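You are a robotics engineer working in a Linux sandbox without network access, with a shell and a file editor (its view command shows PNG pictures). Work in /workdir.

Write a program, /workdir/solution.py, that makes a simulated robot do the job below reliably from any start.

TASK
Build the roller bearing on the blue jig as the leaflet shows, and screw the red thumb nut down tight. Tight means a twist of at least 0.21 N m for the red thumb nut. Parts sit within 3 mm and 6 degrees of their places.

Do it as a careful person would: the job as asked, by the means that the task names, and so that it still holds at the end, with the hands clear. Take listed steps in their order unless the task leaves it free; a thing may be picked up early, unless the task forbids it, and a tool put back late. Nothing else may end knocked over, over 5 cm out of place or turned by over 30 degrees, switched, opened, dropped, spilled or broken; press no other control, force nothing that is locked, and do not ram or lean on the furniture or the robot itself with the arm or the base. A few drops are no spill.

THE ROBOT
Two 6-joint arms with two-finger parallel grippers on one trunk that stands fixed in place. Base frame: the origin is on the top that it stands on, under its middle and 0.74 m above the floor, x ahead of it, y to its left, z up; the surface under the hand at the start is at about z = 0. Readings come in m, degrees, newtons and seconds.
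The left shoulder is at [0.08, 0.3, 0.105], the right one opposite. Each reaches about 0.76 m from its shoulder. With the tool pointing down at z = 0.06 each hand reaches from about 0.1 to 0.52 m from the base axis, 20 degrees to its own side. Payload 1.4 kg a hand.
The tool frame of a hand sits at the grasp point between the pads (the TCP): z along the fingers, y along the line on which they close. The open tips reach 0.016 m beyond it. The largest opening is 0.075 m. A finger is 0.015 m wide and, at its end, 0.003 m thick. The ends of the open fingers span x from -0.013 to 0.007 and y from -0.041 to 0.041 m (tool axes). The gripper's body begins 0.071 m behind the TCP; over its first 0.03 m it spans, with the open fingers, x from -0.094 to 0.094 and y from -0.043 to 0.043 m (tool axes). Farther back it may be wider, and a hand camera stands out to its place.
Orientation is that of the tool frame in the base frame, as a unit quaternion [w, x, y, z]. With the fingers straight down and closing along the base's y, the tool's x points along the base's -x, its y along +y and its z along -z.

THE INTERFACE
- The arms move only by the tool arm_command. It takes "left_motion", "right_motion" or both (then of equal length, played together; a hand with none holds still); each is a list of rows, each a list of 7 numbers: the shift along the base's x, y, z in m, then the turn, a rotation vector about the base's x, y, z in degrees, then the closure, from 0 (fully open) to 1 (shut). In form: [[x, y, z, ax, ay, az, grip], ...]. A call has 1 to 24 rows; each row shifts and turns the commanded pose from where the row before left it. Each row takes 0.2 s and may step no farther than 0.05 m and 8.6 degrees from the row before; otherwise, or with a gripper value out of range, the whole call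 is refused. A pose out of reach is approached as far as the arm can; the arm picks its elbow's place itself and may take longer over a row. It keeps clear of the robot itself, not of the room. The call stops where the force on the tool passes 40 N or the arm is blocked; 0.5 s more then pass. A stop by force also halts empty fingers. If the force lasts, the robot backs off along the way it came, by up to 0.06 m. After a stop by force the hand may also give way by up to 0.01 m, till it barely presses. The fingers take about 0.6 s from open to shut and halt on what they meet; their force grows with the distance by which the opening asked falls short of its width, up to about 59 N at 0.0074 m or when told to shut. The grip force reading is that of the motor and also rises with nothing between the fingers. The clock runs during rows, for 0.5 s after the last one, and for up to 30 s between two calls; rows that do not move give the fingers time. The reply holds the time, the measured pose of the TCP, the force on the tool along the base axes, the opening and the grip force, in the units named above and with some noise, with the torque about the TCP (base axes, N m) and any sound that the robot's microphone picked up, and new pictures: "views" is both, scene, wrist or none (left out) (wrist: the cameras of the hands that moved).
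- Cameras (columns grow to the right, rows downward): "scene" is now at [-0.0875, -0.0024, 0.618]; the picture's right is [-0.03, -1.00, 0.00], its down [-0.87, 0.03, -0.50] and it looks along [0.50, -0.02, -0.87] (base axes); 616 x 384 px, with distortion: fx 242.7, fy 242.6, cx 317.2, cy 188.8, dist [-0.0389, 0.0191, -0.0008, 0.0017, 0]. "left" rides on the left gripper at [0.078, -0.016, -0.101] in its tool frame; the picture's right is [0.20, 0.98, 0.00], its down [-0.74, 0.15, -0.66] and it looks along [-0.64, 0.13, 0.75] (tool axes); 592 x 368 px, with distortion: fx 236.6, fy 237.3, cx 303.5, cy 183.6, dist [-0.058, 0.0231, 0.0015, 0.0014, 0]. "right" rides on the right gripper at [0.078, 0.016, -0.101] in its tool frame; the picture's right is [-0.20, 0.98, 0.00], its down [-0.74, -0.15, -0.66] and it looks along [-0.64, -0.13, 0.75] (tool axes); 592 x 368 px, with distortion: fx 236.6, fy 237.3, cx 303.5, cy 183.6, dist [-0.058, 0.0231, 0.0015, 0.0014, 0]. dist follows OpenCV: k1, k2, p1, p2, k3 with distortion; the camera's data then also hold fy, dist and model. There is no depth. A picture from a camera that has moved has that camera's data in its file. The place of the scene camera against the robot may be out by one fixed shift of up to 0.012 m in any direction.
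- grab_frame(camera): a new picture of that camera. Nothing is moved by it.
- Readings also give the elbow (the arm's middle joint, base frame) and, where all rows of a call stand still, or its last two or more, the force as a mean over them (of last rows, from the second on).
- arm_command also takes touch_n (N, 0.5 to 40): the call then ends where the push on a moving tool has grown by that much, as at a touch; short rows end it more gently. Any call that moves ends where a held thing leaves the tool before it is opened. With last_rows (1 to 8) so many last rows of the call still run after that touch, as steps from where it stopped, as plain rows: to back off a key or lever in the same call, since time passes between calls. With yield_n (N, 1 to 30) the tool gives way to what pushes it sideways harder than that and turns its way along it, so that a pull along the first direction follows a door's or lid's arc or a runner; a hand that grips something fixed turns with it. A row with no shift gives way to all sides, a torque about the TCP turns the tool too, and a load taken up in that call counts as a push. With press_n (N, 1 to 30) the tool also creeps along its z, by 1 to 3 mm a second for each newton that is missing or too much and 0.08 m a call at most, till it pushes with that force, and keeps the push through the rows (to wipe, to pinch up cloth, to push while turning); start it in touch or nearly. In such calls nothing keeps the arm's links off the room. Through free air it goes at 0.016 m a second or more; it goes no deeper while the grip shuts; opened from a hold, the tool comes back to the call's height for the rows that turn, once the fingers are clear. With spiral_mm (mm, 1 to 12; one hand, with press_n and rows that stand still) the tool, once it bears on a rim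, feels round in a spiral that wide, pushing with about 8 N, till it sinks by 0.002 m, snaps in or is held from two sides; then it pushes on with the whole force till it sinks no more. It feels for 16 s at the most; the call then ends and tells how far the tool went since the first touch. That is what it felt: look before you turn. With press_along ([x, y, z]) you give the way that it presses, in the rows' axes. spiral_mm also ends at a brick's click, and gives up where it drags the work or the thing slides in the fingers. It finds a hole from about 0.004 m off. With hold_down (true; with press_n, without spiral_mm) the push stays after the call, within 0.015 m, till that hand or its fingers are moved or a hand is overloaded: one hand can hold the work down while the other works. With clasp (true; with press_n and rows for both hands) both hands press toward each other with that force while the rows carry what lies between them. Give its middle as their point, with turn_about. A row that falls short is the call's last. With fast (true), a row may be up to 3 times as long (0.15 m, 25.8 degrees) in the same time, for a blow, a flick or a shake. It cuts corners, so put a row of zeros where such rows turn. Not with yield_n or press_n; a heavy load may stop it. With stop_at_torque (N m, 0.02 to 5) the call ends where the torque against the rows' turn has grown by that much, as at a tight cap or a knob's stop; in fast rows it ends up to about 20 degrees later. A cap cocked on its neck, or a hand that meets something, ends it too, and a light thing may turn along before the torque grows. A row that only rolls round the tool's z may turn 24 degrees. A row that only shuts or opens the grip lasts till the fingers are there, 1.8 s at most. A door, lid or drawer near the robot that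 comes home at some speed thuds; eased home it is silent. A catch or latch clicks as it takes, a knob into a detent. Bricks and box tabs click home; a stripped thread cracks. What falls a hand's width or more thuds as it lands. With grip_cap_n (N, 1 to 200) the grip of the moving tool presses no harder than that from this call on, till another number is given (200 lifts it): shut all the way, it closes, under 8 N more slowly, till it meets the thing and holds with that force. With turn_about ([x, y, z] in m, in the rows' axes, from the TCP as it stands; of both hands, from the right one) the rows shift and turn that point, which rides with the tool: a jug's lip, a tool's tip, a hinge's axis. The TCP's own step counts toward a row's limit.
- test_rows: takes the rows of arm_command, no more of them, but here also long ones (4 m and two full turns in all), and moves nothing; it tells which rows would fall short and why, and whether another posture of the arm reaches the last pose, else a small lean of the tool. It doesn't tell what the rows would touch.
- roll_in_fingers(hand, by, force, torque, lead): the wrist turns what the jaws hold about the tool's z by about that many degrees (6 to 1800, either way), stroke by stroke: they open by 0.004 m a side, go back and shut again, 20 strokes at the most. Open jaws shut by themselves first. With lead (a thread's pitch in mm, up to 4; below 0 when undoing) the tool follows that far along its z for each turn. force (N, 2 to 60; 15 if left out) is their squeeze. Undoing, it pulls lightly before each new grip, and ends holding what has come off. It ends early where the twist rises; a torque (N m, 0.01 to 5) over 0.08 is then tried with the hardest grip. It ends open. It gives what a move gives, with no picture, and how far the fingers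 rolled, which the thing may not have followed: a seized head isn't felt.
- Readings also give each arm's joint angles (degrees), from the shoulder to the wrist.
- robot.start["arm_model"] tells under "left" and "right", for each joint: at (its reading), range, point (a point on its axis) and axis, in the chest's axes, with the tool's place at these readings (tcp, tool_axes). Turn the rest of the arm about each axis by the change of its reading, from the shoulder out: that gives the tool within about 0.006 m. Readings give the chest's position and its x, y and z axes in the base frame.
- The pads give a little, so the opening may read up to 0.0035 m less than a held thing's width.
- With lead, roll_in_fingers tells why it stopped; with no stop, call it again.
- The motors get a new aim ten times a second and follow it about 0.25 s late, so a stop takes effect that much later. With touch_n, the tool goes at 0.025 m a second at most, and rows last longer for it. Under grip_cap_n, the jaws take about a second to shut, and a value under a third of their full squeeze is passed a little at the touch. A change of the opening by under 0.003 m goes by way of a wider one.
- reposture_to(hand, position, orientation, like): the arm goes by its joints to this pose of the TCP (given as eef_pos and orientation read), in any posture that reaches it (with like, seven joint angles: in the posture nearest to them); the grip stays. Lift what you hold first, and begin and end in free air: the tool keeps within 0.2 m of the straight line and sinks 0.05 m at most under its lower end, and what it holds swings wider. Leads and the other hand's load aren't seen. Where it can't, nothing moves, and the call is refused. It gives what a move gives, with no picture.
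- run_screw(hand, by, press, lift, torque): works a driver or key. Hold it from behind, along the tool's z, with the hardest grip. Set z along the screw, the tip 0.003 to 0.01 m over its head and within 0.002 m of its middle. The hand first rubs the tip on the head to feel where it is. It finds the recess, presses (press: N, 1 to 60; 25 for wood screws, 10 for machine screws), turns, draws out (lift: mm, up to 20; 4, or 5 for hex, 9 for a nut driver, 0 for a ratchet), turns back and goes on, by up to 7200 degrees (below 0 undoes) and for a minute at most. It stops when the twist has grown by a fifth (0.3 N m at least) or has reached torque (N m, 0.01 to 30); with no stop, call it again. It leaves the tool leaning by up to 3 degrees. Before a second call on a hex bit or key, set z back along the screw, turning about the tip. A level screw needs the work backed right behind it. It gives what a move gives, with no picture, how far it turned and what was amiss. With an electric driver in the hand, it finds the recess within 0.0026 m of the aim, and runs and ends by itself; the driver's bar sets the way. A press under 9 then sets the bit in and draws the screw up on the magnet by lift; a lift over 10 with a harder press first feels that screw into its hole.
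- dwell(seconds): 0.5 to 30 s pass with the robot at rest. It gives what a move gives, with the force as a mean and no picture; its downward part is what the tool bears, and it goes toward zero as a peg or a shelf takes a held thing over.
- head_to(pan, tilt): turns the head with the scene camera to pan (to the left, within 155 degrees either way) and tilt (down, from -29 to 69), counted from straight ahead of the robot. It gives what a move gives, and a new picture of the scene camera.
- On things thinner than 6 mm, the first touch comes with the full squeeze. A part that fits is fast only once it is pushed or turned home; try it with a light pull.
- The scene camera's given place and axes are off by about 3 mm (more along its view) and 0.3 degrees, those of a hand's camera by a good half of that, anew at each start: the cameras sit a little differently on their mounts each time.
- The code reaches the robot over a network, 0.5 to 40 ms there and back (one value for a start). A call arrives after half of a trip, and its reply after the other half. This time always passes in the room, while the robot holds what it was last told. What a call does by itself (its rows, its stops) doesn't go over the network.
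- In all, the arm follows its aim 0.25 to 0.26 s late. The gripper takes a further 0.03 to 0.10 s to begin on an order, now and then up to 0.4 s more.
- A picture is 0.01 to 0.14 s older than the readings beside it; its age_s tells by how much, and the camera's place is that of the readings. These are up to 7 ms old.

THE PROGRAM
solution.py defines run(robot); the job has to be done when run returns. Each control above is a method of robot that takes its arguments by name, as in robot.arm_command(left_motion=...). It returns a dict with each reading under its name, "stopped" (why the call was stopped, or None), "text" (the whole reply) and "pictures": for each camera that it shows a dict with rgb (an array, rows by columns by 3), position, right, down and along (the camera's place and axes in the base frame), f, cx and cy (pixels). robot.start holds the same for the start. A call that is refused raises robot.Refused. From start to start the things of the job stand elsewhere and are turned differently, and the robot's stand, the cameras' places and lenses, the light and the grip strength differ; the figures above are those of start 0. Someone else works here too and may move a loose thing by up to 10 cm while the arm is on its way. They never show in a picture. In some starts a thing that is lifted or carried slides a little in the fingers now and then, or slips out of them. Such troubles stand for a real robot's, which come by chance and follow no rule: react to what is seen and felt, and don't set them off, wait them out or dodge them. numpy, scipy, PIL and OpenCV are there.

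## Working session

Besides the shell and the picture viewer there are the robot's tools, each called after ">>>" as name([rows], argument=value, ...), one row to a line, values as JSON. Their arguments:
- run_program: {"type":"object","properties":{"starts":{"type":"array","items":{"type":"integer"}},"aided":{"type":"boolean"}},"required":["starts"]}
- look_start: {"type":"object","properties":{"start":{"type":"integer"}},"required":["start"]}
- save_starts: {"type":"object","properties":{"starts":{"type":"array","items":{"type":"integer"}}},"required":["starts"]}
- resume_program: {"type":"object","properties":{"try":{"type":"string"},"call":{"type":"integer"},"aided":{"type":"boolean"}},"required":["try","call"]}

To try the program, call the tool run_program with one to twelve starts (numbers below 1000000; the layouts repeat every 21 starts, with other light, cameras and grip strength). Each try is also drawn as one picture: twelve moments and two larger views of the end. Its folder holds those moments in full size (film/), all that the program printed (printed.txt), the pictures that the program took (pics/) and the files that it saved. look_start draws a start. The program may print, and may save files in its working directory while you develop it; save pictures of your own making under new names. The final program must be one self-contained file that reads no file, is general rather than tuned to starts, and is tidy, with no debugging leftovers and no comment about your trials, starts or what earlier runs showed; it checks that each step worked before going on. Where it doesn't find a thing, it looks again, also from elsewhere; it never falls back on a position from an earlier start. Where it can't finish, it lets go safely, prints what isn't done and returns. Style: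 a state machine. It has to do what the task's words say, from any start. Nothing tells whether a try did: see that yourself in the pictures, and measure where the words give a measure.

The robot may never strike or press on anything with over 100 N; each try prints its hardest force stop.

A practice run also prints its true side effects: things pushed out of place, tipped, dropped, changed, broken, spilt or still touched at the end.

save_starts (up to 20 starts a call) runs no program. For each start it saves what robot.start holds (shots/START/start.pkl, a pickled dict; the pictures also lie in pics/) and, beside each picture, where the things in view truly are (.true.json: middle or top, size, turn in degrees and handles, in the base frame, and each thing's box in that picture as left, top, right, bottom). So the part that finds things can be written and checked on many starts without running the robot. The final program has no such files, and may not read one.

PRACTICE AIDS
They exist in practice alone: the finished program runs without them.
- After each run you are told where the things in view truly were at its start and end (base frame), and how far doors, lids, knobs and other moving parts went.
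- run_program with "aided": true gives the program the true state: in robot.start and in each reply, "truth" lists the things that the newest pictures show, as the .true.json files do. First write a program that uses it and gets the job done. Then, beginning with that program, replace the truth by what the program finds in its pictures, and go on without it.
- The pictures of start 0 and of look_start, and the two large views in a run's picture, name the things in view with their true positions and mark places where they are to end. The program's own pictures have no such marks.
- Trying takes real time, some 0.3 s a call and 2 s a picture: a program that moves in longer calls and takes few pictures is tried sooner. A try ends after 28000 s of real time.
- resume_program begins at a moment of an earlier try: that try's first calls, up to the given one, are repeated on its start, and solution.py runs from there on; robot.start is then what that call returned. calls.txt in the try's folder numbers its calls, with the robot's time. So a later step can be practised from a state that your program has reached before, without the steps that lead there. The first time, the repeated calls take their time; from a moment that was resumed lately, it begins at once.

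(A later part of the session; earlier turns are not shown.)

```bash
cd /workdir && wc -l src/*.py && cat src/n_job.py
```

```text
  200 src/a_kin.py
   76 src/b_view.py
  167 src/c_fit.py
  181 src/d_shapes.py
  107 src/e_survey.py
   40 src/f_body.py
  104 src/g_space.py
  139 src/h_arm.py
  130 src/i_calib.py
  105 src/j_parts.py
  128 src/k_hand.py
  137 src/l_bench.py
  205 src/m_plan.py
  258 src/n_job.py
 1977 total


# --------------------------------------------------------------------------
# The job
# --------------------------------------------------------------------------

HOVER = 7 * MM
SURVEY_PANS = (0, 45, -45)
NUT_TORQUE = 0.3
MOST_SETBACKS = 4


class Job:
    """The state machine: each state is a method that returns the next one."""

    def __init__(self, robot):
        self.robot = robot
        self.hands = [Hand(robot, name) for name in SIDE]
        self.hand = self.bench = self.planner = self.move = self.stand = None
        self.calibrated, self.setbacks, self.surveys, self.tries = [], 0, 0, 0

    def run(self, state):
        while state:
            try:
                state = state()
            except (Setback, self.robot.Refused) as setback:
                print("Setback:", setback)
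                state = self.recover

    # ---- looking and travelling ------------------------------------------

    def scene(self, reply):
        view = View(reply["pictures"]["scene"])
        colour = view.bench_colour()
        view.balance(BENCH_GREEN if colour is None else colour)
        hide_stand(view)
        for hand in self.hands:
            hide_arm(view, hand.name, hand.arm.q, hand.arm.opening)
        return view

    def look(self, rough=False):
        """The working hand's last picture, with its camera's pose checked against the jig."""
        hand = self.hand
        view, state = hand.view(), hand.arm.state
        covers = [(hand.eye.tool(*state) @ hand.held, hand.part.kind.tube)] if hand.part else []
        self.bench.sight(hand.eye, state, view, covers, rough)
        hand.bias = view.pose @ hand.eye.camera(state).inv()
        return view

    def way(self, hand, start, goal, opening=None, margin=0.012):
        """Legs from one posture to another, above the parts."""
        points = np.vstack([hand.points(), hand.points(opening)])
        way = find_way(self.planner.space(hand), hand.name, start, goal, points, margin)
        if way is None:
            raise Setback(f"no free way for the {hand.name} arm")
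        return [(q, BRISK) for q in way]

    def travel(self, hand, goal, opening=None, settle=2, margin=0.012):
        """Go to a posture, and take a picture there unless the arm is not to settle."""
        hand.bias = Pose()
        hand.arm.follow(self.way(hand, hand.arm.links, goal, opening, margin), opening, settle, look=settle > 0)

    def park(self, hand):
        if np.abs(hand.arm.q - park_posture(hand.name)).max() > 5 * DEG:
            self.travel(hand, park_posture(hand.name), FULL_OPENING, settle=0)

    def use(self, hand):
        """Make hand the working one; at its first use its arm is calibrated."""
        self.park(self.planner.other(hand))
        self.hand = hand
        if hand not in self.calibrated:
            for q in self.planner.sighting_postures(hand, 6):
                self.travel(hand, q, FULL_OPENING, settle=3, margin=0.025)
                hand.check_mount()
                self.look(rough=True)
                self.bench.calibration.refine()
            self.calibrated.append(hand)
        return hand

    # ---- states ----------------------------------------------------------

    def begin(self):
        view = self.scene(self.robot.start)
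        jig = find_jig(view)
        self.bench = Bench(jig, find_tray(view), find_leaflet(view, jig), [hand.eye for hand in self.hands])
        self.planner = Planner(self.bench, self.hands)
        for hand in self.hands:
            hand.check_mount()
        return self.survey

    def survey(self):
        bench = self.bench
        for hand in self.hands:
            self.park(hand)
        views = [self.scene(self.robot.head_to(pan=pan, tilt=62)) for pan in SURVEY_PANS]
        if not self.surveys:
            bench.leaflet = find_leaflet(views[0], bench.jig) or bench.leaflet
            bench.sight(bench.head, views[0].told, views[0], rough=True)
            self.use(self.planner.builder)
            bench.leaflet = upright(bench.leaflet.shifted(bench.head.x[:3]))
        self.surveys += 1
        bench.loose = []
        for view in views:
            bench.sight(bench.head, view.told, view)
            bench.add(find_parts(view, bench.wanted(), (0.42, 0.0), (0.52, 0.8), bench.taken))
        return self.choose

    def choose(self):
        self.move = self.planner.next_move(self.hand)
        if self.move is None:
            return self.survey if self.surveys < 3 else self.give_up
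        return self.approach

    def approach(self):
        move, hand = self.move, self.use(self.move.hand)
        part, expected = move.part, move.part.pose.p
        self.travel(hand, move.pick.above, part.kind.widths[0])
        if part not in self.bench.refresh(self.look(), expected):
            self.bench.forget(part)
            return self.choose
        move.pick = self.planner.taking(hand, part, part.pose, move.grip, move.pick.pose)
        return self.grasp if move.pick and flat_distance(expected, part.pose.p) < 0.015 else self.choose

    def grasp(self):
        move, hand = self.move, self.hand
        part, kind, tool = move.part, move.part.kind, move.pick.pose @ move.grip
        hand.arm.learn(*hand.arm.follow(hand.shaft(tool, [CARRY_LEVEL, 8 * MM, 0.0]), settle=2))
        if (hand.tool.p - tool.p)[2] > 6 * MM:
            raise Setback(f"the fingers did not get down beside the {kind.name}")
        hand.trim(hand.tool.to_world(PAD), tool.to_world(PAD), np.array([0.9, 1.3, 1.3]) * MM)
        hand.arm.set_opening(0.0, look=True)
        if not kind.widths[1] < hand.arm.opening < kind.widths[2]:
            raise Setback(f"the fingers missed the {kind.name}")
        self.bench.forget(part)
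        view, across = self.look(), hand.tool.R[:, 1]
        pose = move.pick.pose.shifted(across * ((hand.tool.p - tool.p) @ across))
        fit = fit_outline(view, kind.close, pose, np.array([1.2 * MM, 1.2 * MM, 0.3 * MM, 0.003, 0.003, 0.03 if kind.turn else 1e-4]))
        hand.hold(part, hand.tool.inv() @ (fit.pose if fit.support > 0.5 else pose))
        hand.width = hand.arm.opening
        return self.carry if move.spot is None else self.set_down

    def lift_to(self, stand):
        """Legs that lift the held part from where it is and take it above a stand."""
        hand = self.hand
        legs = hand.shaft(hand.tool, [0.0, max(CARRY_LEVEL - hand.part_pose.p[2], 1 * MM)])
        hand.bias = Pose()
        return legs + self.way(hand, legs[-1][0], stand.above)

    def set_down(self):
        hand, part = self.hand, self.hand.part
        stand = self.planner.leaving(hand, part, self.move.spot, hand.held.inv()) or self.planner.leaving(hand, part, self.move.spot, self.move.grip)
        hand.arm.follow(self.lift_to(stand), settle=2, look=True)
        self.bench.refresh(self.look(), stand.pose.p)
        tool = stand.pose @ hand.held.inv()
        hand.arm.follow(hand.shaft(tool, [CARRY_LEVEL, 6 * MM]) + hand.shaft(tool, [6 * MM, -2 * MM], SLOW), settle=2)
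        part.pose, part.brought = upright(hand.part_pose), True
        self.let_go(CARRY_LEVEL, 2 * LET_GO)
        self.bench.loose.append(part)
        return self.choose

    def let_go(self, rise, wider=LET_GO, look=False):
        hand = self.hand
        hand.hold(None, None)
        hand.arm.follow(hand.shaft(hand.tool, [0.0, rise]), min(hand.width + wider, FULL_OPENING), 1 + look, look, open_first=True)

    def carry(self):
        hand, kind = self.hand, self.hand.part.kind
        self.stand = self.planner.entering(hand, kind, hand.held.inv()) or self.planner.entering(hand, kind, self.move.grip)
        legs = self.lift_to(self.stand)
        if kind is ROLLER:
            self.hover(legs + legs[-1:], OVER_STUD)
        else:
            hand.arm.follow(legs, settle=2, look=True)
            self.watch()
            self.hover([], hand.part_pose.p[2])
        return self.line_up

    def hover(self, legs, level):
        """After legs, come from a level to just above the entry, from where the shoulder alone gets there."""
        hand, entry = self.hand, self.entry()
        tool = entry @ hand.held.inv()
        down = hand.shaft(tool, [level - entry.p[2], HOVER + 6 * MM, 0.0])
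        posture = down.pop()[0]
        posture[1] += HOVER / joint_twists(hand.name, posture, entry.p)[2, 1]
        hand.arm.learn(*hand.arm.follow(legs + down + [(posture, GENTLE)], settle=3, look=True))

    def watch(self):
        """Measure the part in the fingers and those on the jig in the last picture."""
        hand, kind = self.hand, self.hand.part.kind
        view = self.look()
        fit = hand.measure_held(view, hand.part_pose, [0.5, 0.5, 0.3, 2 if kind is OUTER else 0.2, 1 if kind is CAGE else 0.3, 0.2])
        if fit.support > 0.7:
            hand.held = hand.tool.inv() @ fit.pose
        self.bench.watch_built(view, [(hand.part_pose, kind.tube)])

    def entry(self):
        """The pose at which the held part enters its place."""
        kind = self.hand.part.kind
        return Pose(self.bench.jig.to_world(self.bench.seat(kind) * [1, 1, 0] + UP * kind.entry), self.stand.pose.R)

    def line_up(self):
        hand = self.hand
        for _ in range(3):
            self.watch()
            if hand.trim(hand.part_pose.p, self.entry().p, np.array([np.inf, 0.35, 0.3]) * MM) < 2.5 * MM:
                break
            hand.arm.send([hand.arm.aim], look=True)
        return self.insert

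    def insert(self):
        hand, kind = self.hand, self.hand.part.kind
        entry = self.entry()
        tool = Pose(entry.p, hand.part_pose.R) @ hand.held.inv()
        depth = kind.entry - kind.release + (2 * MM if kind.release == kind.seat else 0)
        start = hand.arm.links + hand.swung(hand.part_pose.p, entry.p - UP * 2 * MM) * [0, 1, 0, 0, 0, 0]
        first = min(depth, 12 * MM)
        hand.arm.follow([(start, SLOW)] + (hand.shaft(tool, [-2 * MM, -first], SLOW) if first > 3 * MM else []), settle=2)
        if first > 3 * MM and hand.part_pose.p[2] > entry.p[2] - 3.5 * MM:
            self.tries += 1
            if self.tries > 3:
                raise Setback(f"the {kind.name} did not go in")
            self.hover([], hand.part_pose.p[2])
            return self.line_up
        if depth > first:
            hand.arm.follow(hand.shaft(tool, [-first, -depth], 2 * SLOW), settle=2)
        return self.screw if kind is NUT else self.release

    def release(self):
        hand, part = self.hand, self.hand.part
        pose = self.bench.jig.inv() @ hand.part_pose
        seat = self.bench.seat(part.kind)
        self.let_go(OVER_STUD - pose.p[2] - part.kind.pinch[2], look=True)
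        part.pose = Pose(seat, rot_z(wrap(pose.yaw, POCKET_STEP)))
        self.bench.built.append(part)
        self.tries, self.surveys = 0, 1
        self.bench.watch_built(self.look(), [])
        return self.choose

    def screw(self):
        hand = self.hand
        self.robot.grab_frame(camera=hand.name)
        for _ in range(4):
            reply = self.robot.roll_in_fingers(hand=hand.name, by=1800, force=15, torque=NUT_TORQUE, lead=1.25)
            hand.arm.note(reply)
            print(reply["text"][-700:])
            self.robot.grab_frame(camera=hand.name)
        return None

    def recover(self):
        return None

    def give_up(self):
        print("Not done:", ", ".join(kind.name for kind in STEPS[len(self.bench.built):]))


def run(robot):
    job = Job(robot)
    job.run(job.begin)
```

```bash
cd /workdir && cat src/h_arm.py src/k_hand.py
```

```text
# --------------------------------------------------------------------------
# Moving an arm
# --------------------------------------------------------------------------

FULL_OPENING = 0.075
PLAY = np.array([0.17, 0.05, 0.05, 0.06, 0.12, 0.18]) * DEG
DRAG = np.array([0.33, 0.1, 0.85, 0.75, 0.75, 0.65]) * DEG
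DRAG_PER_TORQUE = np.array([0, 0.12, 0, 0, 0, 0]) * DEG
STIFFNESS = np.array([80, 80, 80, 10, 10, 10])
BRISK, GENTLE, SLOW = 0.045, 0.021, 0.005


class Setback(Exception):
    """Something did not go as planned; the job takes stock and goes on."""


class Arm:
    """One arm in terms of its motors' angles.

    Friction holds each joint short of its aim, so the aim is set ahead by a
    lead that is learnt on the way.  side tells on which side of its play each
    joint rests; goals are postures of the links, which lag by that play.
    """

    def __init__(self, robot, name):
        self.robot, self.name = robot, name
        self.reply = robot.start
        self.q = joints_of_reply(name, self.reply)
        self.aim, self.side, self.load, self.grip = None, np.zeros(6), NO_LOAD, 0.0
        self.learnt = np.zeros((2, 6))

    @property
    def opening(self):
        return self.reply[self.name + "_gripper_width"]

    @property
    def links(self):
        return self.q - PLAY * self.side

    @property
    def state(self):
        return self.q, self.side, self.load

    def note(self, reply, passed=()):
        """Take in a reply, after a move through the postures passed."""
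        self.reply = reply
        for q in list(passed) + [joints_of_reply(self.name, reply)]:
            self.side = np.clip(self.side + (q - self.q) / PLAY, -1, 1)
            self.q = q

    def lead(self, q, way):
        """How far the aim lies ahead of q for joints that go that way (1 or -1; 0 to rest)."""
        own = weight_torques(self.name, q)
        drag = DRAG + DRAG_PER_TORQUE * np.abs(own) + (self.learnt[0] - self.learnt[1]) / 2
        return way * drag + self.learnt.mean(0) - (weight_torques(self.name, q, self.load) - own) / STIFFNESS

    def learn(self, goal, way):
        miss = np.clip(goal - self.q, -0.8 * DEG, 0.8 * DEG)
        self.learnt = np.clip(self.learnt + 0.3 * miss * np.array([way > 0, way < 0]), -1.2 * DEG, 1.2 * DEG)

    def fix_aim(self):
        """Make the aim known again, after a call that ended at a place of its own choice."""
        self.aim = self.q + self.lead(self.q, 0)
        tool = forward(self.name, self.aim)
        x, y, z, w = Rotation.from_matrix(tool.R).as_quat()
        self.note(self.robot.reposture_to(hand=self.name, position=tool.p.tolist(), orientation=[w, x, y, z],
                                          like=reading_of_joints(self.name, self.aim)))

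    def send(self, aims, grips=None, passed=(), look=False, **options):
        """Play a row for each aim; raises Setback if the call ends early."""
        poses = [forward(self.name, q) for q in [self.aim] + aims]
        grips = grips or [self.grip] * len(aims)
        rows = [[*(a.twist_to(b) / np.repeat([1, DEG], 3)).tolist(), float(grip)]
                for a, b, grip in zip(poses, poses[1:], grips)]
        self.aim, self.grip = aims[-1], grips[-1]
        for first in range(0, len(rows), 24):
            if look and first + 24 >= len(rows):
                options["views"] = "wrist"
            reply = self.robot.arm_command(**{self.name + "_motion": rows[first:first + 24]}, **options)
            stop = reply["stopped"] or next((key for key in reply if "out of reach" in key), None)
            if stop:
                self.aim = None
                self.note(reply)
                raise Setback(f"the {self.name} arm stopped: {stop}")
        self.note(reply, passed)

    def rows_to(self, a, b, pace=BRISK):
        """Aims from a (left out) to b, each within the limits of a row."""
        count = 1
        while True:
            aims = [a + (b - a) * k / count for k in range(count + 1)]
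            poses = [forward(self.name, q) for q in aims]
            steps = np.linalg.norm(np.reshape([p.twist_to(n) for p, n in zip(poses, poses[1:])], (-1, 2, 3)), axis=2)
            excess = (steps / [pace, 8.4 * DEG]).max()
            if excess <= 1:
                return aims[1:]
            count = max(count + 1, int(count * excess))

    def follow(self, legs, opening=None, settle=1, look=False, open_first=False):
        """Go by straight joint moves through legs, a list of (posture, pace).

        After settle rows of rest the aim is drawn back, which stops all creep.
        """
        if self.aim is None:
            self.fix_aim()
        aims, passed, way, run = [self.aim] * (1 + open_first), [self.q], np.zeros(6), np.zeros(6)
        for links, pace in legs:
            q = passed[-1]
            step = links - q + PLAY * np.where(way, way, self.side)
            way = np.where(np.abs(step) > 0.1 * DEG, np.sign(step), way)
            goal = np.where(np.abs(step) > 0.1 * DEG, links + PLAY * way, q)
            run = np.where(run * (goal - q) > 0, run, 0) + goal - q
            start = q + self.lead(q, way)
            if pace < BRISK and np.abs(start - aims[-1]).max() > 1 * DEG:
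                aims += self.rows_to(aims[-1], start)
            aims += self.rows_to(aims[-1], goal + self.lead(goal, way), pace)
            passed.append(goal)
        if settle:
            aims += aims[-1:] * settle + [goal + self.lead(goal, 0.2 * way)]
        grips = None if opening is None else [1 - opening / FULL_OPENING] * (len(aims) - 1)
        self.send(aims[1:], grips, passed[1:-1], look)
        return goal, way * (np.abs(run) > 0.7 * DEG)

    def trim(self, links, tolerance):
        """Inch the joints toward links till each is within its tolerance; they move in jerks."""
        push, last, rest = np.zeros(6), np.zeros(6), self.q
        for _ in range(8):
            way = np.sign(links - self.links) * (np.abs(links - self.links) > tolerance)
            if not way.any():
                break
            push = np.where(way == last, push + 0.1 * DEG, -0.05 * DEG)
            goal, last = np.where(way, links + PLAY * way, np.where(np.isinf(tolerance), rest, self.q)), way
            aim = goal + self.lead(goal, way) + way * push
            self.send([aim, aim, goal + self.lead(goal, 0)])

    def set_opening(self, opening, look=False):
        self.send([self.aim], [1 - opening / FULL_OPENING], look=look)


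# --------------------------------------------------------------------------
# A hand with its camera and what it holds
# --------------------------------------------------------------------------

PAD = np.array([0.0, 0.0, 11 * MM])
MOUNT_DOUBT = np.array([1.7 * MM] * 3 + [0.17 * DEG] * 3)
WRIST_RESERVE = 1.2 * DEG
SWUNG = [1, 3, 4]


def grip_pose(kind, pitch, side=1):
    """The pose of the tool in the frame of a part that it holds."""
    R = tool_axes(0.0, pitch)
    lowest = ((finger_blocks(0.0)[0] - PAD) @ R.T)[:, 2].min()
    return Pose(kind.pinch * [1, side, 1] - UP * lowest - R @ PAD, R)


def part_points(kind):
    return np.vstack([circle_edge(r, z, STEEL, 12).points for r, z in
                      ((kind.radius, 0), (kind.radius / 2, 0), (kind.radius, kind.height))])


class Hand:
    """An arm, its camera and the part in its fingers.

    bias moves the calibrated pose of the tool to where the last picture put it;
    held is the pose of the part in the tool's frame.
    """

    def __init__(self, robot, name):
        self.name, self.arm = name, Arm(robot, name)
        self.told_mount = forward(name, self.arm.q).inv() @ View(robot.start["pictures"][name]).told
        self.eye = Eye(name, self.told_mount)
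        self.bias, self.mounts, self.bench_colour = Pose(), [], BENCH_GREEN
        self.part = self.held = self.width = None

    @property
    def tool(self):
        return self.bias @ self.eye.tool(*self.arm.state)

    @property
    def part_pose(self):
        return self.tool @ self.held

    def hold(self, part, held):
        self.part, self.held = part, held
        self.arm.load = (part.kind.mass, held.to_world(UP * part.kind.height / 2)) if part else NO_LOAD

    def points(self, opening=None):
        points = hand_points(self.arm.opening if opening is None else opening)
        return np.vstack([points, self.held.to_world(part_points(self.part.kind))]) if self.part else points

    def view(self):
        """The picture that came with the last move."""
        view = View(self.arm.reply["pictures"][self.name], self.eye.camera(self.arm.state))
        colour = view.bench_colour()
        self.bench_colour = self.bench_colour if colour is None else colour
        hide_hand(view, self.eye.tool(*self.arm.state), self.arm.opening)
        return view.balance(self.bench_colour)

    def check_mount(self):
        """Measure the camera's seat on the hand by the open fingers in its picture."""
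        view, fingers = self.view(), finger_shape(self.arm.opening)
        view.pose, view.hidden = self.told_mount, view.hidden * 0
        fit = fit_outline(view, lambda eye: fingers, Pose(), MOUNT_DOUBT, pivot=view.pose.p, reaches=(6, 4, 2.5, 1.5, 1.5))
        if fit.support > 0.85:
            self.mounts.append(self.told_mount.twist_to(fit.pose.inv() @ self.told_mount))
            self.eye.first_mount = self.told_mount.nudged(np.median(self.mounts, axis=0))

    def measure_held(self, view, pose, doubt):
        """Fit the part in the fingers; doubt is along and about the tool's axes, in mm and degrees."""
        tool = self.tool
        spread = np.kron(np.eye(2), tool.R) * doubt * np.repeat([MM, DEG], 3)
        return fit_outline(view, self.part.kind.close, pose, spread, pivot=tool.to_world(PAD))

    def posture(self, tool, exact=True):
        """The posture that puts the tool at a pose; None if the arm cannot take it."""
        if exact:
            q = self.eye.posture(self.bias.inv() @ tool, 0, self.arm.load)
        else:
            q = inverse(self.name, tool)
            q = None if q is None else q - self.eye.x[:6]
        return q if joint_room(q) > (0 if exact else WRIST_RESERVE) else None

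    def raised(self, tool, height, exact=True):
        """The posture with the tool so much higher, leaning outward if the wrist needs that."""
        pad = Pose(tool.to_world(PAD))
        across = unit(np.cross(pad.p - arm_base(self.name), UP))
        for lean in np.arange(0, 0.01 + abs(height) * 0.3 / MM, 1.5) * DEG:
            for sign in (1, -1):
                q = self.posture(pad.nudged(np.r_[UP * height, across * lean * sign]) @ pad.inv() @ tool, exact)
                if joint_room(q) > min(WRIST_RESERVE, height * 0.1 * DEG / MM):
                    return q
        return None

    def shaft(self, tool, heights, pace=GENTLE):
        """Legs along the vertical through a pose of the tool, by way of these heights above it."""
        heights = [h for a, b in zip(heights, heights[1:]) for h in np.linspace(a, b, 2 + int(abs(b - a) / 0.019))[1:]]
        legs = [(self.raised(tool, height), pace) for height in heights]
        if any(q is None for q, _ in legs):
            raise Setback(f"the {self.name} arm cannot go straight up or down there")
        return legs

    def swung(self, point, goal):
        """Turns of shoulder and wrist that bring a point that rides on the tool to goal."""
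        links, turn = self.arm.links, np.zeros(6)
        start = self.eye.tool(links, 0, self.arm.load)
        local = self.tool.to_local(point)
        for _ in range(3):
            now = self.eye.tool(links + turn, 0, self.arm.load).to_world(local)
            slope = joint_twists(self.name, links + turn, now)[:3, SWUNG]
            turn[SWUNG] += np.linalg.solve(slope, goal - point - (now - start.to_world(local)))
        return turn

    def trim(self, point, goal, tolerances):
        """Bring a point to goal by shoulder, wrist pitch and wrist yaw, each within its tolerance in m.

        Returns how far the wrist had to move it.
        """
        turn, limits = self.swung(point, goal), np.full(6, np.inf)
        levers = np.linalg.norm(joint_twists(self.name, self.arm.q, point)[:3, SWUNG], axis=0)
        limits[SWUNG] = tolerances / levers
        if joint_room(self.arm.links + turn) < -1 * DEG or np.abs(turn[3:]).max() > 4 * DEG:
            raise Setback(f"the {self.name} hand is too far off its place")
        self.arm.trim(self.arm.links + turn, limits)
        return np.linalg.norm((turn[SWUNG] * levers)[1:])
```

```bash
cd /workdir && cat src/l_bench.py src/m_plan.py src/j_parts.py
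```

```text
# --------------------------------------------------------------------------
# What is known of the bench
# --------------------------------------------------------------------------

ROUGH_SIGHT = np.array([0.02] * 3 + [0.06] * 3)
FINE_SIGHT = np.array([3 * MM] * 3 + [1 * DEG] * 3)
NEARBY = 0.12
POCKET_ORDER = (0, 6, 3, 9, 1, 7, 4, 10, 2, 8, 5, 11)
STEPS = (INNER, CAGE) + (ROLLER,) * POCKETS + (OUTER, ANGLE, DISC, NUT)


class Bench:
    """The jig, the tray, the leaflet, the loose parts and those that are built in.

    The poses of the built parts are given in the jig's frame.
    """

    def __init__(self, jig, tray, leaflet, eyes):
        self.marks = [Mark(jig, jig_shape)] + ([Mark(tray, tray_shape)] if tray else [])
        self.leaflet, self.head = leaflet, HeadEye()
        self.calibration = Calibration(eyes + [self.head] + self.marks)
        self.loose, self.built = [], []

    @property
    def jig(self):
        return self.marks[0].pose

    @property
    def next_kind(self):
        return STEPS[len(self.built)] if len(self.built) < len(STEPS) else None

    def built_part(self, kind):
        return next((part for part in self.built if part.kind is kind), None)

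    def seat(self, kind):
        """Where the next part of a kind belongs, in the jig's frame."""
        place = np.zeros(3)
        if kind is ROLLER:
            cage, inner = self.built_part(CAGE).pose, self.built_part(INNER).pose
            pocket = POCKET_ORDER[sum(part.kind is ROLLER for part in self.built)]
            out = cage.to_world(heading(pocket * POCKET_STEP) * (PITCH_RADIUS + 0.2 * MM)) - inner.p
            place = inner.p + unit(out) * max(np.linalg.norm(out), PITCH_RADIUS + 0.3 * MM)
        elif kind in (CAGE, OUTER):
            place = self.built_part(INNER).pose.p
        return np.array([place[0], place[1], kind.seat])

    def standing(self):
        """Every part with its pose in the base frame."""
        return [(part, part.pose) for part in self.loose] + [(part, self.jig @ part.pose) for part in self.built]

    def covers(self, without=None):
        return [(pose, part.kind.tube) for part, pose in self.standing() if part is not without]

    def taken(self, place):
        """Whether something other than a loose part stands at a place."""
        on_plate = any((np.abs(mark.pose.to_local(place)[:2]) < half + 4 * MM).all()
                       for mark, half in zip(self.marks, (PLATE_HALF, TRAY_HALF)))
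        ahead, aside, _ = self.leaflet.to_local(place)
        on_robot = any((np.abs(place - arm_base(hand))[:2] < [0.045, 0.107]).all() for hand in SIDE)
        return on_plate or on_robot or np.linalg.norm(place) < TRUNK_FOOT or (ahead > 0 and abs(aside) < LEAFLET_HALF * (1 + 4 * ahead))

    def space(self, fine=False, without=None, floor=-0.01):
        """The obstacles: all the parts if fine, else a level above them."""
        space = Space(floor if fine else CLUTTER_TOP)
        space.add_leaflet(self.leaflet, 0.01)
        if fine:
            for mark, half in zip(self.marks, (PLATE_HALF, TRAY_HALF)):
                space.add_slab(mark.pose, half, PLATE_TOP)
            for tube in (POST, STUD):
                space.add_column(self.jig.p, tube[1], tube[3])
            for part in self.loose:
                if part is not without:
                    space.add_column(part.pose.p, part.kind.radius, part.kind.height)
        else:
            space.add_column(self.jig.p, OUTER.radius, OUTER.seat + OUTER.height)
            space.add_column(self.jig.p, INNER.radius, DISC.seat + DISC.height)
            space.add_column(self.jig.p, NUT.radius, STUD[3])
        return space

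    def sight(self, eye, state, view, covers=(), rough=False):
        """Check a camera against the jig and the tray, and set the view's pose right."""
        covers, on_jig = self.covers() + list(covers), None
        for mark in self.marks[::-1]:
            near = [cover for cover in covers if flat_distance(cover[0].p, mark.pose.p) < 0.2]
            fit = (fit_outline(view, mark.shape, mark.pose, ROUGH_SIGHT, 0.035, covers=near, reaches=(8, 5, 3, 2, 1.5, 1.5)) if rough
                   else fit_outline(view, mark.shape, mark.pose, FINE_SIGHT, covers=near, reaches=(4, 2, 1.5, 1.5)))
            if fit.support > 0.8 and fit.count > (50 if rough else 30):
                on_jig = self.calibration.add(eye, state, mark, view, fit)
        view.pose = on_jig or eye.camera(state)

    def in_plain_sight(self, view, part):
        rim = circle_edge(part.kind.radius, part.kind.height, STEEL, 12).points + part.pose.p
        return view.shows(view.project(rim), 4).all() and not any(
            behind(pose.to_local(rim), pose.to_local(view.pose.p), tube).any() for pose, tube in self.covers(part))

    def refresh(self, view, middle, half=NEARBY):
        """Bring the loose parts around middle up to date with a view; returns the known ones in it."""
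        seen = []
        for part in [part for part in self.loose if flat_distance(part.pose.p, middle) < half]:
            fit = fit_part(view, part.kind, part.pose.p, 10 * MM)
            if convincing(fit, part.kind):
                part.pose = upright(fit.pose)
                seen.append(part)
            elif self.in_plain_sight(view, part):
                self.loose.remove(part)

        def taken(place):
            return self.taken(place) or any(flat_distance(place, part.pose.p) < part.kind.radius + 8 * MM for part in self.loose)

        self.add(find_parts(view, self.wanted(), middle, (half, half), taken))
        return seen

    def forget(self, part):
        self.loose = [other for other in self.loose if other is not part]

    def watch_built(self, view, covers):
        """Follow the small shifts of the inner ring and the cage on the jig."""
        for part in self.built[:2] if len(self.built) <= 2 + POCKETS else []:
            pose = self.jig @ part.pose
            spread = np.array([0.5 * MM, 0.5 * MM, 0.1 * MM, 1e-3, 1e-3, 2 * DEG if part.kind.turn else 1e-4])
            fit = fit_outline(view, part.kind.shape, pose, spread, reaches=(2.5, 1.5, 1.5),
                              covers=covers + [(self.jig, POST), (self.jig, STUD)] + [c for c in self.covers(part) if c[1] is not CAGE.tube])
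            if fit.support > 0.6 and fit.count > 25:
                part.pose = upright(self.jig.inv() @ fit.pose, part.pose.p[2])

    def wanted(self):
        return [kind for kind in KINDS if kind in STEPS[len(self.built):]]

    def add(self, parts):
        """Take in newly seen parts; there is but one of each kind, except for the rollers."""
        for part in parts:
            rivals = [other for other in self.loose if other.kind is part.kind is not ROLLER]
            if all(part.merit > min(other.merit, 0.9) for other in rivals):
                self.loose = [other for other in self.loose if other not in rivals] + [part]
        self.loose = distinct(self.loose)


# --------------------------------------------------------------------------
# Choosing hands, grips and places
# --------------------------------------------------------------------------

CARRY_LEVEL = CLUTTER_TOP + 0.015
OVER_STUD = STUD[3] + 0.012
YAWS = np.arange(0, 360, 15) * DEG
PITCHES = np.array([0, 5, -5, 10, -10, 15, -15, 22, -22, 30, 40, 50]) * DEG
PITCH_COST, DETOUR_COST = 1 / (8 * DEG), 2.0
LET_GO = 6 * MM
STRETCHED = -33 * DEG


def park_posture(name):
    swing = SIDE[name] * 100 * DEG
    return inverse(name, Pose(arm_base(name) * [1, 1, 0] + heading(swing) * 0.28 + UP * 0.15, tool_axes(swing, 10 * DEG)))


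@dataclass(eq=False)
class Stand:
    """Where a hand takes or leaves a part: the part's pose, and the posture high above."""

    pose: Pose
    above: np.ndarray
    cost: float


@dataclass(eq=False)
class Move:
    """A part's way to the jig or, if spot is given, to a better place on the bench."""

    hand: Hand
    part: Part
    grip: Pose
    pick: Stand
    cost: float
    spot: np.ndarray = None


def cheapest(options):
    return min(filter(None, options), key=lambda option: option.cost, default=None)


def best_stand(hand, space, poses, grip, opening, rise, least, dislike=lambda pose: 0.0):
    """Of the poses of a part held by grip, the one that the hand serves best; None if none."""
    options, points = [], hand_points(opening)
    for pose in poses:
        q = hand.posture(pose @ grip, exact=False)
        if q is not None:
            cramped, stretched = max(0.0, 1 - joint_room(q) / (6 * DEG)), max(0.0, STRETCHED - q[2]) / (8 * DEG)
            options.append((0.1 * q[5] ** 2 + 0.3 * cramped + stretched + dislike(pose), pose, q))
    best = None
    for cost, pose, q in sorted(options, key=lambda option: option[0]):
        if best and cost > best.cost:
            break
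        tool = pose @ grip
        gap = space.gap(tool.to_world(points) + UP * np.array([0, 0.012, 0.03])[:, None, None]).min()
        cost += 2 * max(0.0, 1 - gap / (2.5 * least))
        if gap > least and (best is None or cost < best.cost):
            above = hand.raised(tool, rise, exact=False)
            if above is not None and space.room(hand.name, [q, above], points[points[:, 2] < -0.06]) > 0.01:
                best = Stand(pose, above, cost)
    return best


def yaws_of(kind, yaw):
    return yaw + np.arange(0, 2 * np.pi - 0.01, kind.turn) if kind.turn else YAWS


def grips_of(kind):
    for pitch in PITCHES:
        for side in (1, -1) if kind.pinch[1] else (1,):
            yield abs(pitch) * PITCH_COST, grip_pose(kind, pitch, side)


class Planner:
    """Works out how the parts get from the bench to the jig."""

    def __init__(self, bench, hands):
        self.bench, self.hands = bench, hands

    @property
    def builder(self):
        return min(self.hands, key=lambda hand: flat_distance(arm_base(hand.name), self.bench.jig.p))

    def other(self, hand):
        return next(other for other in self.hands if other is not hand)

    def space(self, hand, fine=False, without=None):
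        """The obstacles for a hand; it works among the parts only while the other is parked."""
        space, other = self.bench.space(fine, without), self.other(hand)
        space.add_arm(other.name, park_posture(other.name) if fine else other.arm.q)
        return space

    def taking(self, hand, part, pose, grip, near=None):
        """The stand for taking a part that is at pose, turned about like near if that is given."""
        yaws = yaws_of(part.kind, pose.yaw)
        yaws = yaws if near is None else [min(yaws, key=lambda yaw: abs(wrap(yaw - near.yaw)))]
        return best_stand(hand, self.space(hand, True, part), [Pose(pose.p, rot_z(yaw)) for yaw in yaws], grip,
                          part.kind.widths[0], CARRY_LEVEL, 3 * MM if near is None else 1.5 * MM)

    def leaving(self, hand, part, spot, grip):
        return best_stand(hand, self.space(hand, True, part), [Pose(spot, rot_z(yaw)) for yaw in YAWS], grip,
                          part.kind.widths[2] + LET_GO, CARRY_LEVEL, 3 * MM)

    def entering(self, hand, kind, grip):
        """The stand for building a part in; its pose is the one at which the part enters."""
        jig = self.bench.jig
        place = jig.to_world(self.bench.seat(kind) * [1, 1, 0] + UP * kind.entry)
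        out = unit((place - jig.p) * [1, 1, 0]) * (kind is ROLLER)
        return best_stand(hand, self.space(hand, True), [Pose(place, rot_z(yaw)) for yaw in yaws_of(kind, jig.yaw)], grip,
                          kind.widths[2] + LET_GO, OVER_STUD - kind.entry, 1.5 * MM,
                          lambda pose: 0.4 * (out @ out - pose.R[:, 0] @ out))

    def entries(self, kind):
        """(cost, hand, grip) of the ways to build a part in, cheapest first."""
        found = []
        for hand in self.hands:
            for cost, grip in grips_of(kind):
                stand = self.entering(hand, kind, grip)
                found += [(cost + stand.cost, hand, grip)] if stand else []
        return sorted(found, key=lambda entry: entry[0])

    def direct(self, entries, parts, limit, pose=None):
        """The cheapest move, under limit, of one of the parts straight to the jig."""
        best = None
        for cost, hand, grip in entries:
            for part in parts:
                pick = cost < limit and self.taking(hand, part, pose or part.pose, grip)
                if pick and cost + pick.cost < limit:
                    best = Move(hand, part, grip, pick, cost + pick.cost)
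                    limit = best.cost - 0.1
        return best

    def spots(self, part):
        """Free places on the bench for a part, those that suit the builder first."""
        grid = block(np.arange(0.12, 0.56, 0.015), np.arange(-0.6, 0.6, 0.015), [4 * MM])
        space = self.bench.space(True, part, floor=-1.0)
        for name in SIDE:
            space.add_column(arm_base(name), 0.12, 0.1)
        space.add_leaflet(self.bench.leaflet, 0.07)
        free = space.gap(grid) - part.kind.radius
        reach = np.hypot(*(grid - arm_base(self.builder.name))[:, :2].T)
        cost = np.maximum(0, 1 - free / 0.04) * 2 + ((reach - 0.3) / 0.17) ** 4
        keep = (free > 0.02) & (reach > 0.18) & (reach < 0.48)
        return grid[keep] * [1, 1, 0], cost[keep]

    def relay(self, part, hands):
        """The cheapest move of a part to a spot from which it goes to the jig with ease."""
        spots, costs = self.spots(part)
        best = None
        for hand in hands:
            for cost, grip in grips_of(part.kind):
                pick = (best is None or cost / 4 < best.cost) and self.taking(hand, part, part.pose, grip)
                if not pick:
                    continue
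                reach = spots - arm_base(hand.name)
                fits = [k for k in np.argsort(costs + np.hypot(*(spots - part.pose.p)[:, :2].T))
                        if hand.raised(Pose(spots[k], rot_z(np.arctan2(reach[k, 1], reach[k, 0]))) @ grip, 0.0, False) is not None]
                for k in fits[:12:3]:
                    stand = self.leaving(hand, part, spots[k], grip)
                    if stand:
                        best = cheapest([best, Move(hand, part, grip, pick, cost / 4 + pick.cost + stand.cost + costs[k], spots[k])])
                        break
        return best

    def next_move(self, busy):
        """The next move; the hand that is busy brings over what it can before it makes way."""
        kind = self.bench.next_kind
        parts = [part for part in self.bench.loose if part.kind is kind]
        entries = self.entries(kind)
        if not entries:
            return None
        limit = entries[0][0] + DETOUR_COST
        mine = self.direct([entry for entry in entries if entry[1] is busy], parts, limit)
        if mine:
            return mine
        stranded = [part for part in parts if not part.brought and not self.direct(entries, [part], limit)]
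        if busy is not self.builder:
            for part in stranded:
                move = self.relay(part, [busy])
                if move and (move.cost < 2 or len(stranded) == len(parts)):
                    return move
        return (self.direct(entries, parts, limit) or next(filter(None, (self.relay(part, self.hands) for part in stranded)), None)
                or self.direct(entries, parts, np.inf))

    def sighting_postures(self, hand, count):
        """Postures from which the hand's camera sees the marks, chosen to tell most about the arm."""
        space, points, options = self.space(hand), hand_points(FULL_OPENING), []
        for mark in self.bench.marks:
            out = unit((mark.pose.p - arm_base(hand.name)) * [1, 1, 0])
            for yaw, lean, tilt, distance in np.array(np.meshgrid((-90, -45, 0, 45, 90), (0, 25), (-12, 12), (0.2, 0.29))).reshape(4, -1).T:
                R = rot_vec((np.cross(out, UP) * lean + out * tilt) * DEG) @ tool_axes(np.arctan2(out[1], out[0]) + yaw * DEG)
                q = inverse(hand.name, Pose(mark.pose.p - R @ hand.eye.mount.to_world(UP * distance), R))
                if joint_room(q) > 3 * DEG and space.room(hand.name, [q], points) > 0.025:
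                    slope = hand.eye.slopes((q, np.zeros(6), NO_LOAD), mark.pose.p)[0] * Eye.DOUBT
                    options.append((q, slope / np.repeat([2 * MM * distance / 0.2, 0.5 * DEG], 3)[:, None]))
        known, chosen = np.eye(len(Eye.DOUBT)), []
        while options and len(chosen) < count:
            q, slope = options.pop(np.argmax([np.linalg.slogdet(known + s.T @ s)[1] for _, s in options]))
            known += slope.T @ slope
            chosen.append(q)
        return sorted(chosen, key=lambda q: q[5])


# --------------------------------------------------------------------------
# The loose parts
# --------------------------------------------------------------------------


@dataclass(eq=False)
class Kind:
    """A kind of part.  Lengths are given in mm."""

    name: str
    shape: object   # its outline, see fit_outline
    cue: object     # its colour against the bench
    mass: float
    size: tuple     # radius and height
    face: tuple     # bore, radius and height of the flat ring by which it is spotted
    beside: tuple   # radii between which the bench shows around that ring
    pinch: tuple    # where the fingertips hold it: ahead of its axis, beside it, above its foot
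    widths: tuple   # the opening on the way to it, the least and the most when it is held
    levels: tuple   # its foot above the jig's plate: where it enters, is let go, and is seated
    turn: float = 0.0   # after what turn it looks the same; 0 if it is round
    close: object = None   # its outline from close by, if that differs

    def __post_init__(self):
        for name in ("size", "face", "beside", "pinch", "widths", "levels"):
            setattr(self, name, np.array(getattr(self, name)) * MM)
        self.close = self.close or self.shape
        self.radius, self.height = self.size
        self.tube = (max(self.face[0] - 1 * MM, 0.0), self.radius, 0.0, self.height)
        self.entry, self.release, self.seat = self.levels + PLATE_TOP


INNER = Kind("inner ring", inner_ring_shape, STEEL, 0.29, (32.5, 31), (23, 28.5, 31), (35, 42),
             (0, 0, 11.5), (75, 53, 60), (44.5, 0, 0))
CAGE = Kind("cage", cage_shape, BRASS, 0.15, (41.5, 27), (32, 43, 12), (54, 62),
            (27.4, 0, 9), (75, 57, 67), (5, 0, 0), POCKET_STEP)
ROLLER = Kind("roller", roller_shape, STEEL, 0.035, (7.5, 25), (0, 6, 25), (11, 17),
              (0, 0, 15.5), (32, 10, 16), (28, 17.5, 5), close=held_roller_shape)
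OUTER = Kind("outer ring", outer_ring_shape, STEEL, 0.47, (50, 36), (45, 49.5, 36), (53, 59),
             (0, 47.2, 20), (26, 1.5, 8), (30, 12, 0))
ANGLE = Kind("angle ring", angle_ring_shape, STEEL, 0.14, (32.5, 14), (23, 30, 12), (36, 43),
             (0, 0, 6.8), (75, 50, 66), (44.5, 31, 31))
DISC = Kind("clamp disc", disc_shape, BLACK, 0.17, (27, 10), (6, 23, 8), (32, 38),
            (0, 0, 2.2), (72, 48, 55), (69, 45, 45))
NUT = Kind("thumb nut", nut_shape, RED, 0.03, (15, 16), (5, 14, 12), (24, 30),
           (0, 0, 3.5), (50, 26, 34), (69, 69, 55))
KINDS = (OUTER, CAGE, INNER, ANGLE, DISC, NUT, ROLLER)


class Part:
    """A part as it was last seen; pose is that of the middle of its foot."""

    def __init__(self, kind, pose, merit=1.0):
        self.kind, self.pose, self.merit, self.brought = kind, pose, merit, False


def spot(view, kind, middle, half, most):
    """The places in a view, best first, where the colours suggest a kind of part."""
    plan = Plan(view, kind.face[2], middle, half)
    level = plan.rgb @ kind.cue
    inside, beside = plan.ring(*kind.face[:2]), plan.ring(*kind.beside)
    shares = [plan.total(1, kernel) for kernel in (inside, beside)]
    step = plan.mean(level, inside, 0.01) - plan.mean(level, beside, 0.01)
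    score = step * ramp(plan.mean(plan.bench(), beside, 0.01), 0.15, 0.45) * (np.minimum(*shares) > 0.4)
    return plan.peaks(score, 0.04, max(kind.radius / 2, 0.012), most)


def fit_part(view, kind, place, search=4 * MM):
    """The best fit of a part that stands on the bench near place."""
    pose = Pose(place)
    if kind.turn:
        shifts = grid_shifts(search + 2 * MM, 1.5 * MM)
        pose = max((Pose(place, rot_z(turn)) for turn in np.arange(0, kind.turn, 5 * DEG)),
                   key=lambda p: match_scores(view, kind.shape(p.to_local(view.pose.p)).moved(p), shifts).max())
    depth = 1.5 * MM if kind.radius > 0.02 else 0.1 * MM
    spread = np.array([8 * MM, 8 * MM, depth, 0.005, 0.005, 0.1 if kind.turn else 1e-4])
    return fit_outline(view, kind.shape, pose, spread, search, reaches=(2.5, 2, 2), slack=1.1 * MM)


def convincing(fit, kind):
    return fit.support > (0.85 if kind is ROLLER else 0.72) and fit.count >= 14


def find_parts(view, kinds, middle, half, taken):
    """The parts of these kinds that a view shows around middle; taken(place) rules a place out."""
    found = []
    for kind in kinds:
        places = [place for place, _ in spot(view, kind, middle, half, 40) if not taken(place)]
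        if kind is ROLLER:
            places = [p for p in places if all(flat_distance(p, big.pose.p) > big.kind.radius + 0.012 for big in found)]
        for place in places[:20 if kind is ROLLER else 3]:
            fit = fit_part(view, kind, place)
            if convincing(fit, kind):
                found.append(Part(kind, upright(fit.pose), fit.support * min(1, fit.count / 24)))
    return distinct(found)


def distinct(parts):
    """Of parts that would stand in the same place, the one that was seen best."""
    kept = []
    for part in sorted(parts, key=lambda p: (p.kind is ROLLER, -p.merit)):
        if all(flat_distance(part.pose.p, other.pose.p) > part.kind.radius + other.kind.radius for other in kept):
            kept.append(part)
    return kept
```

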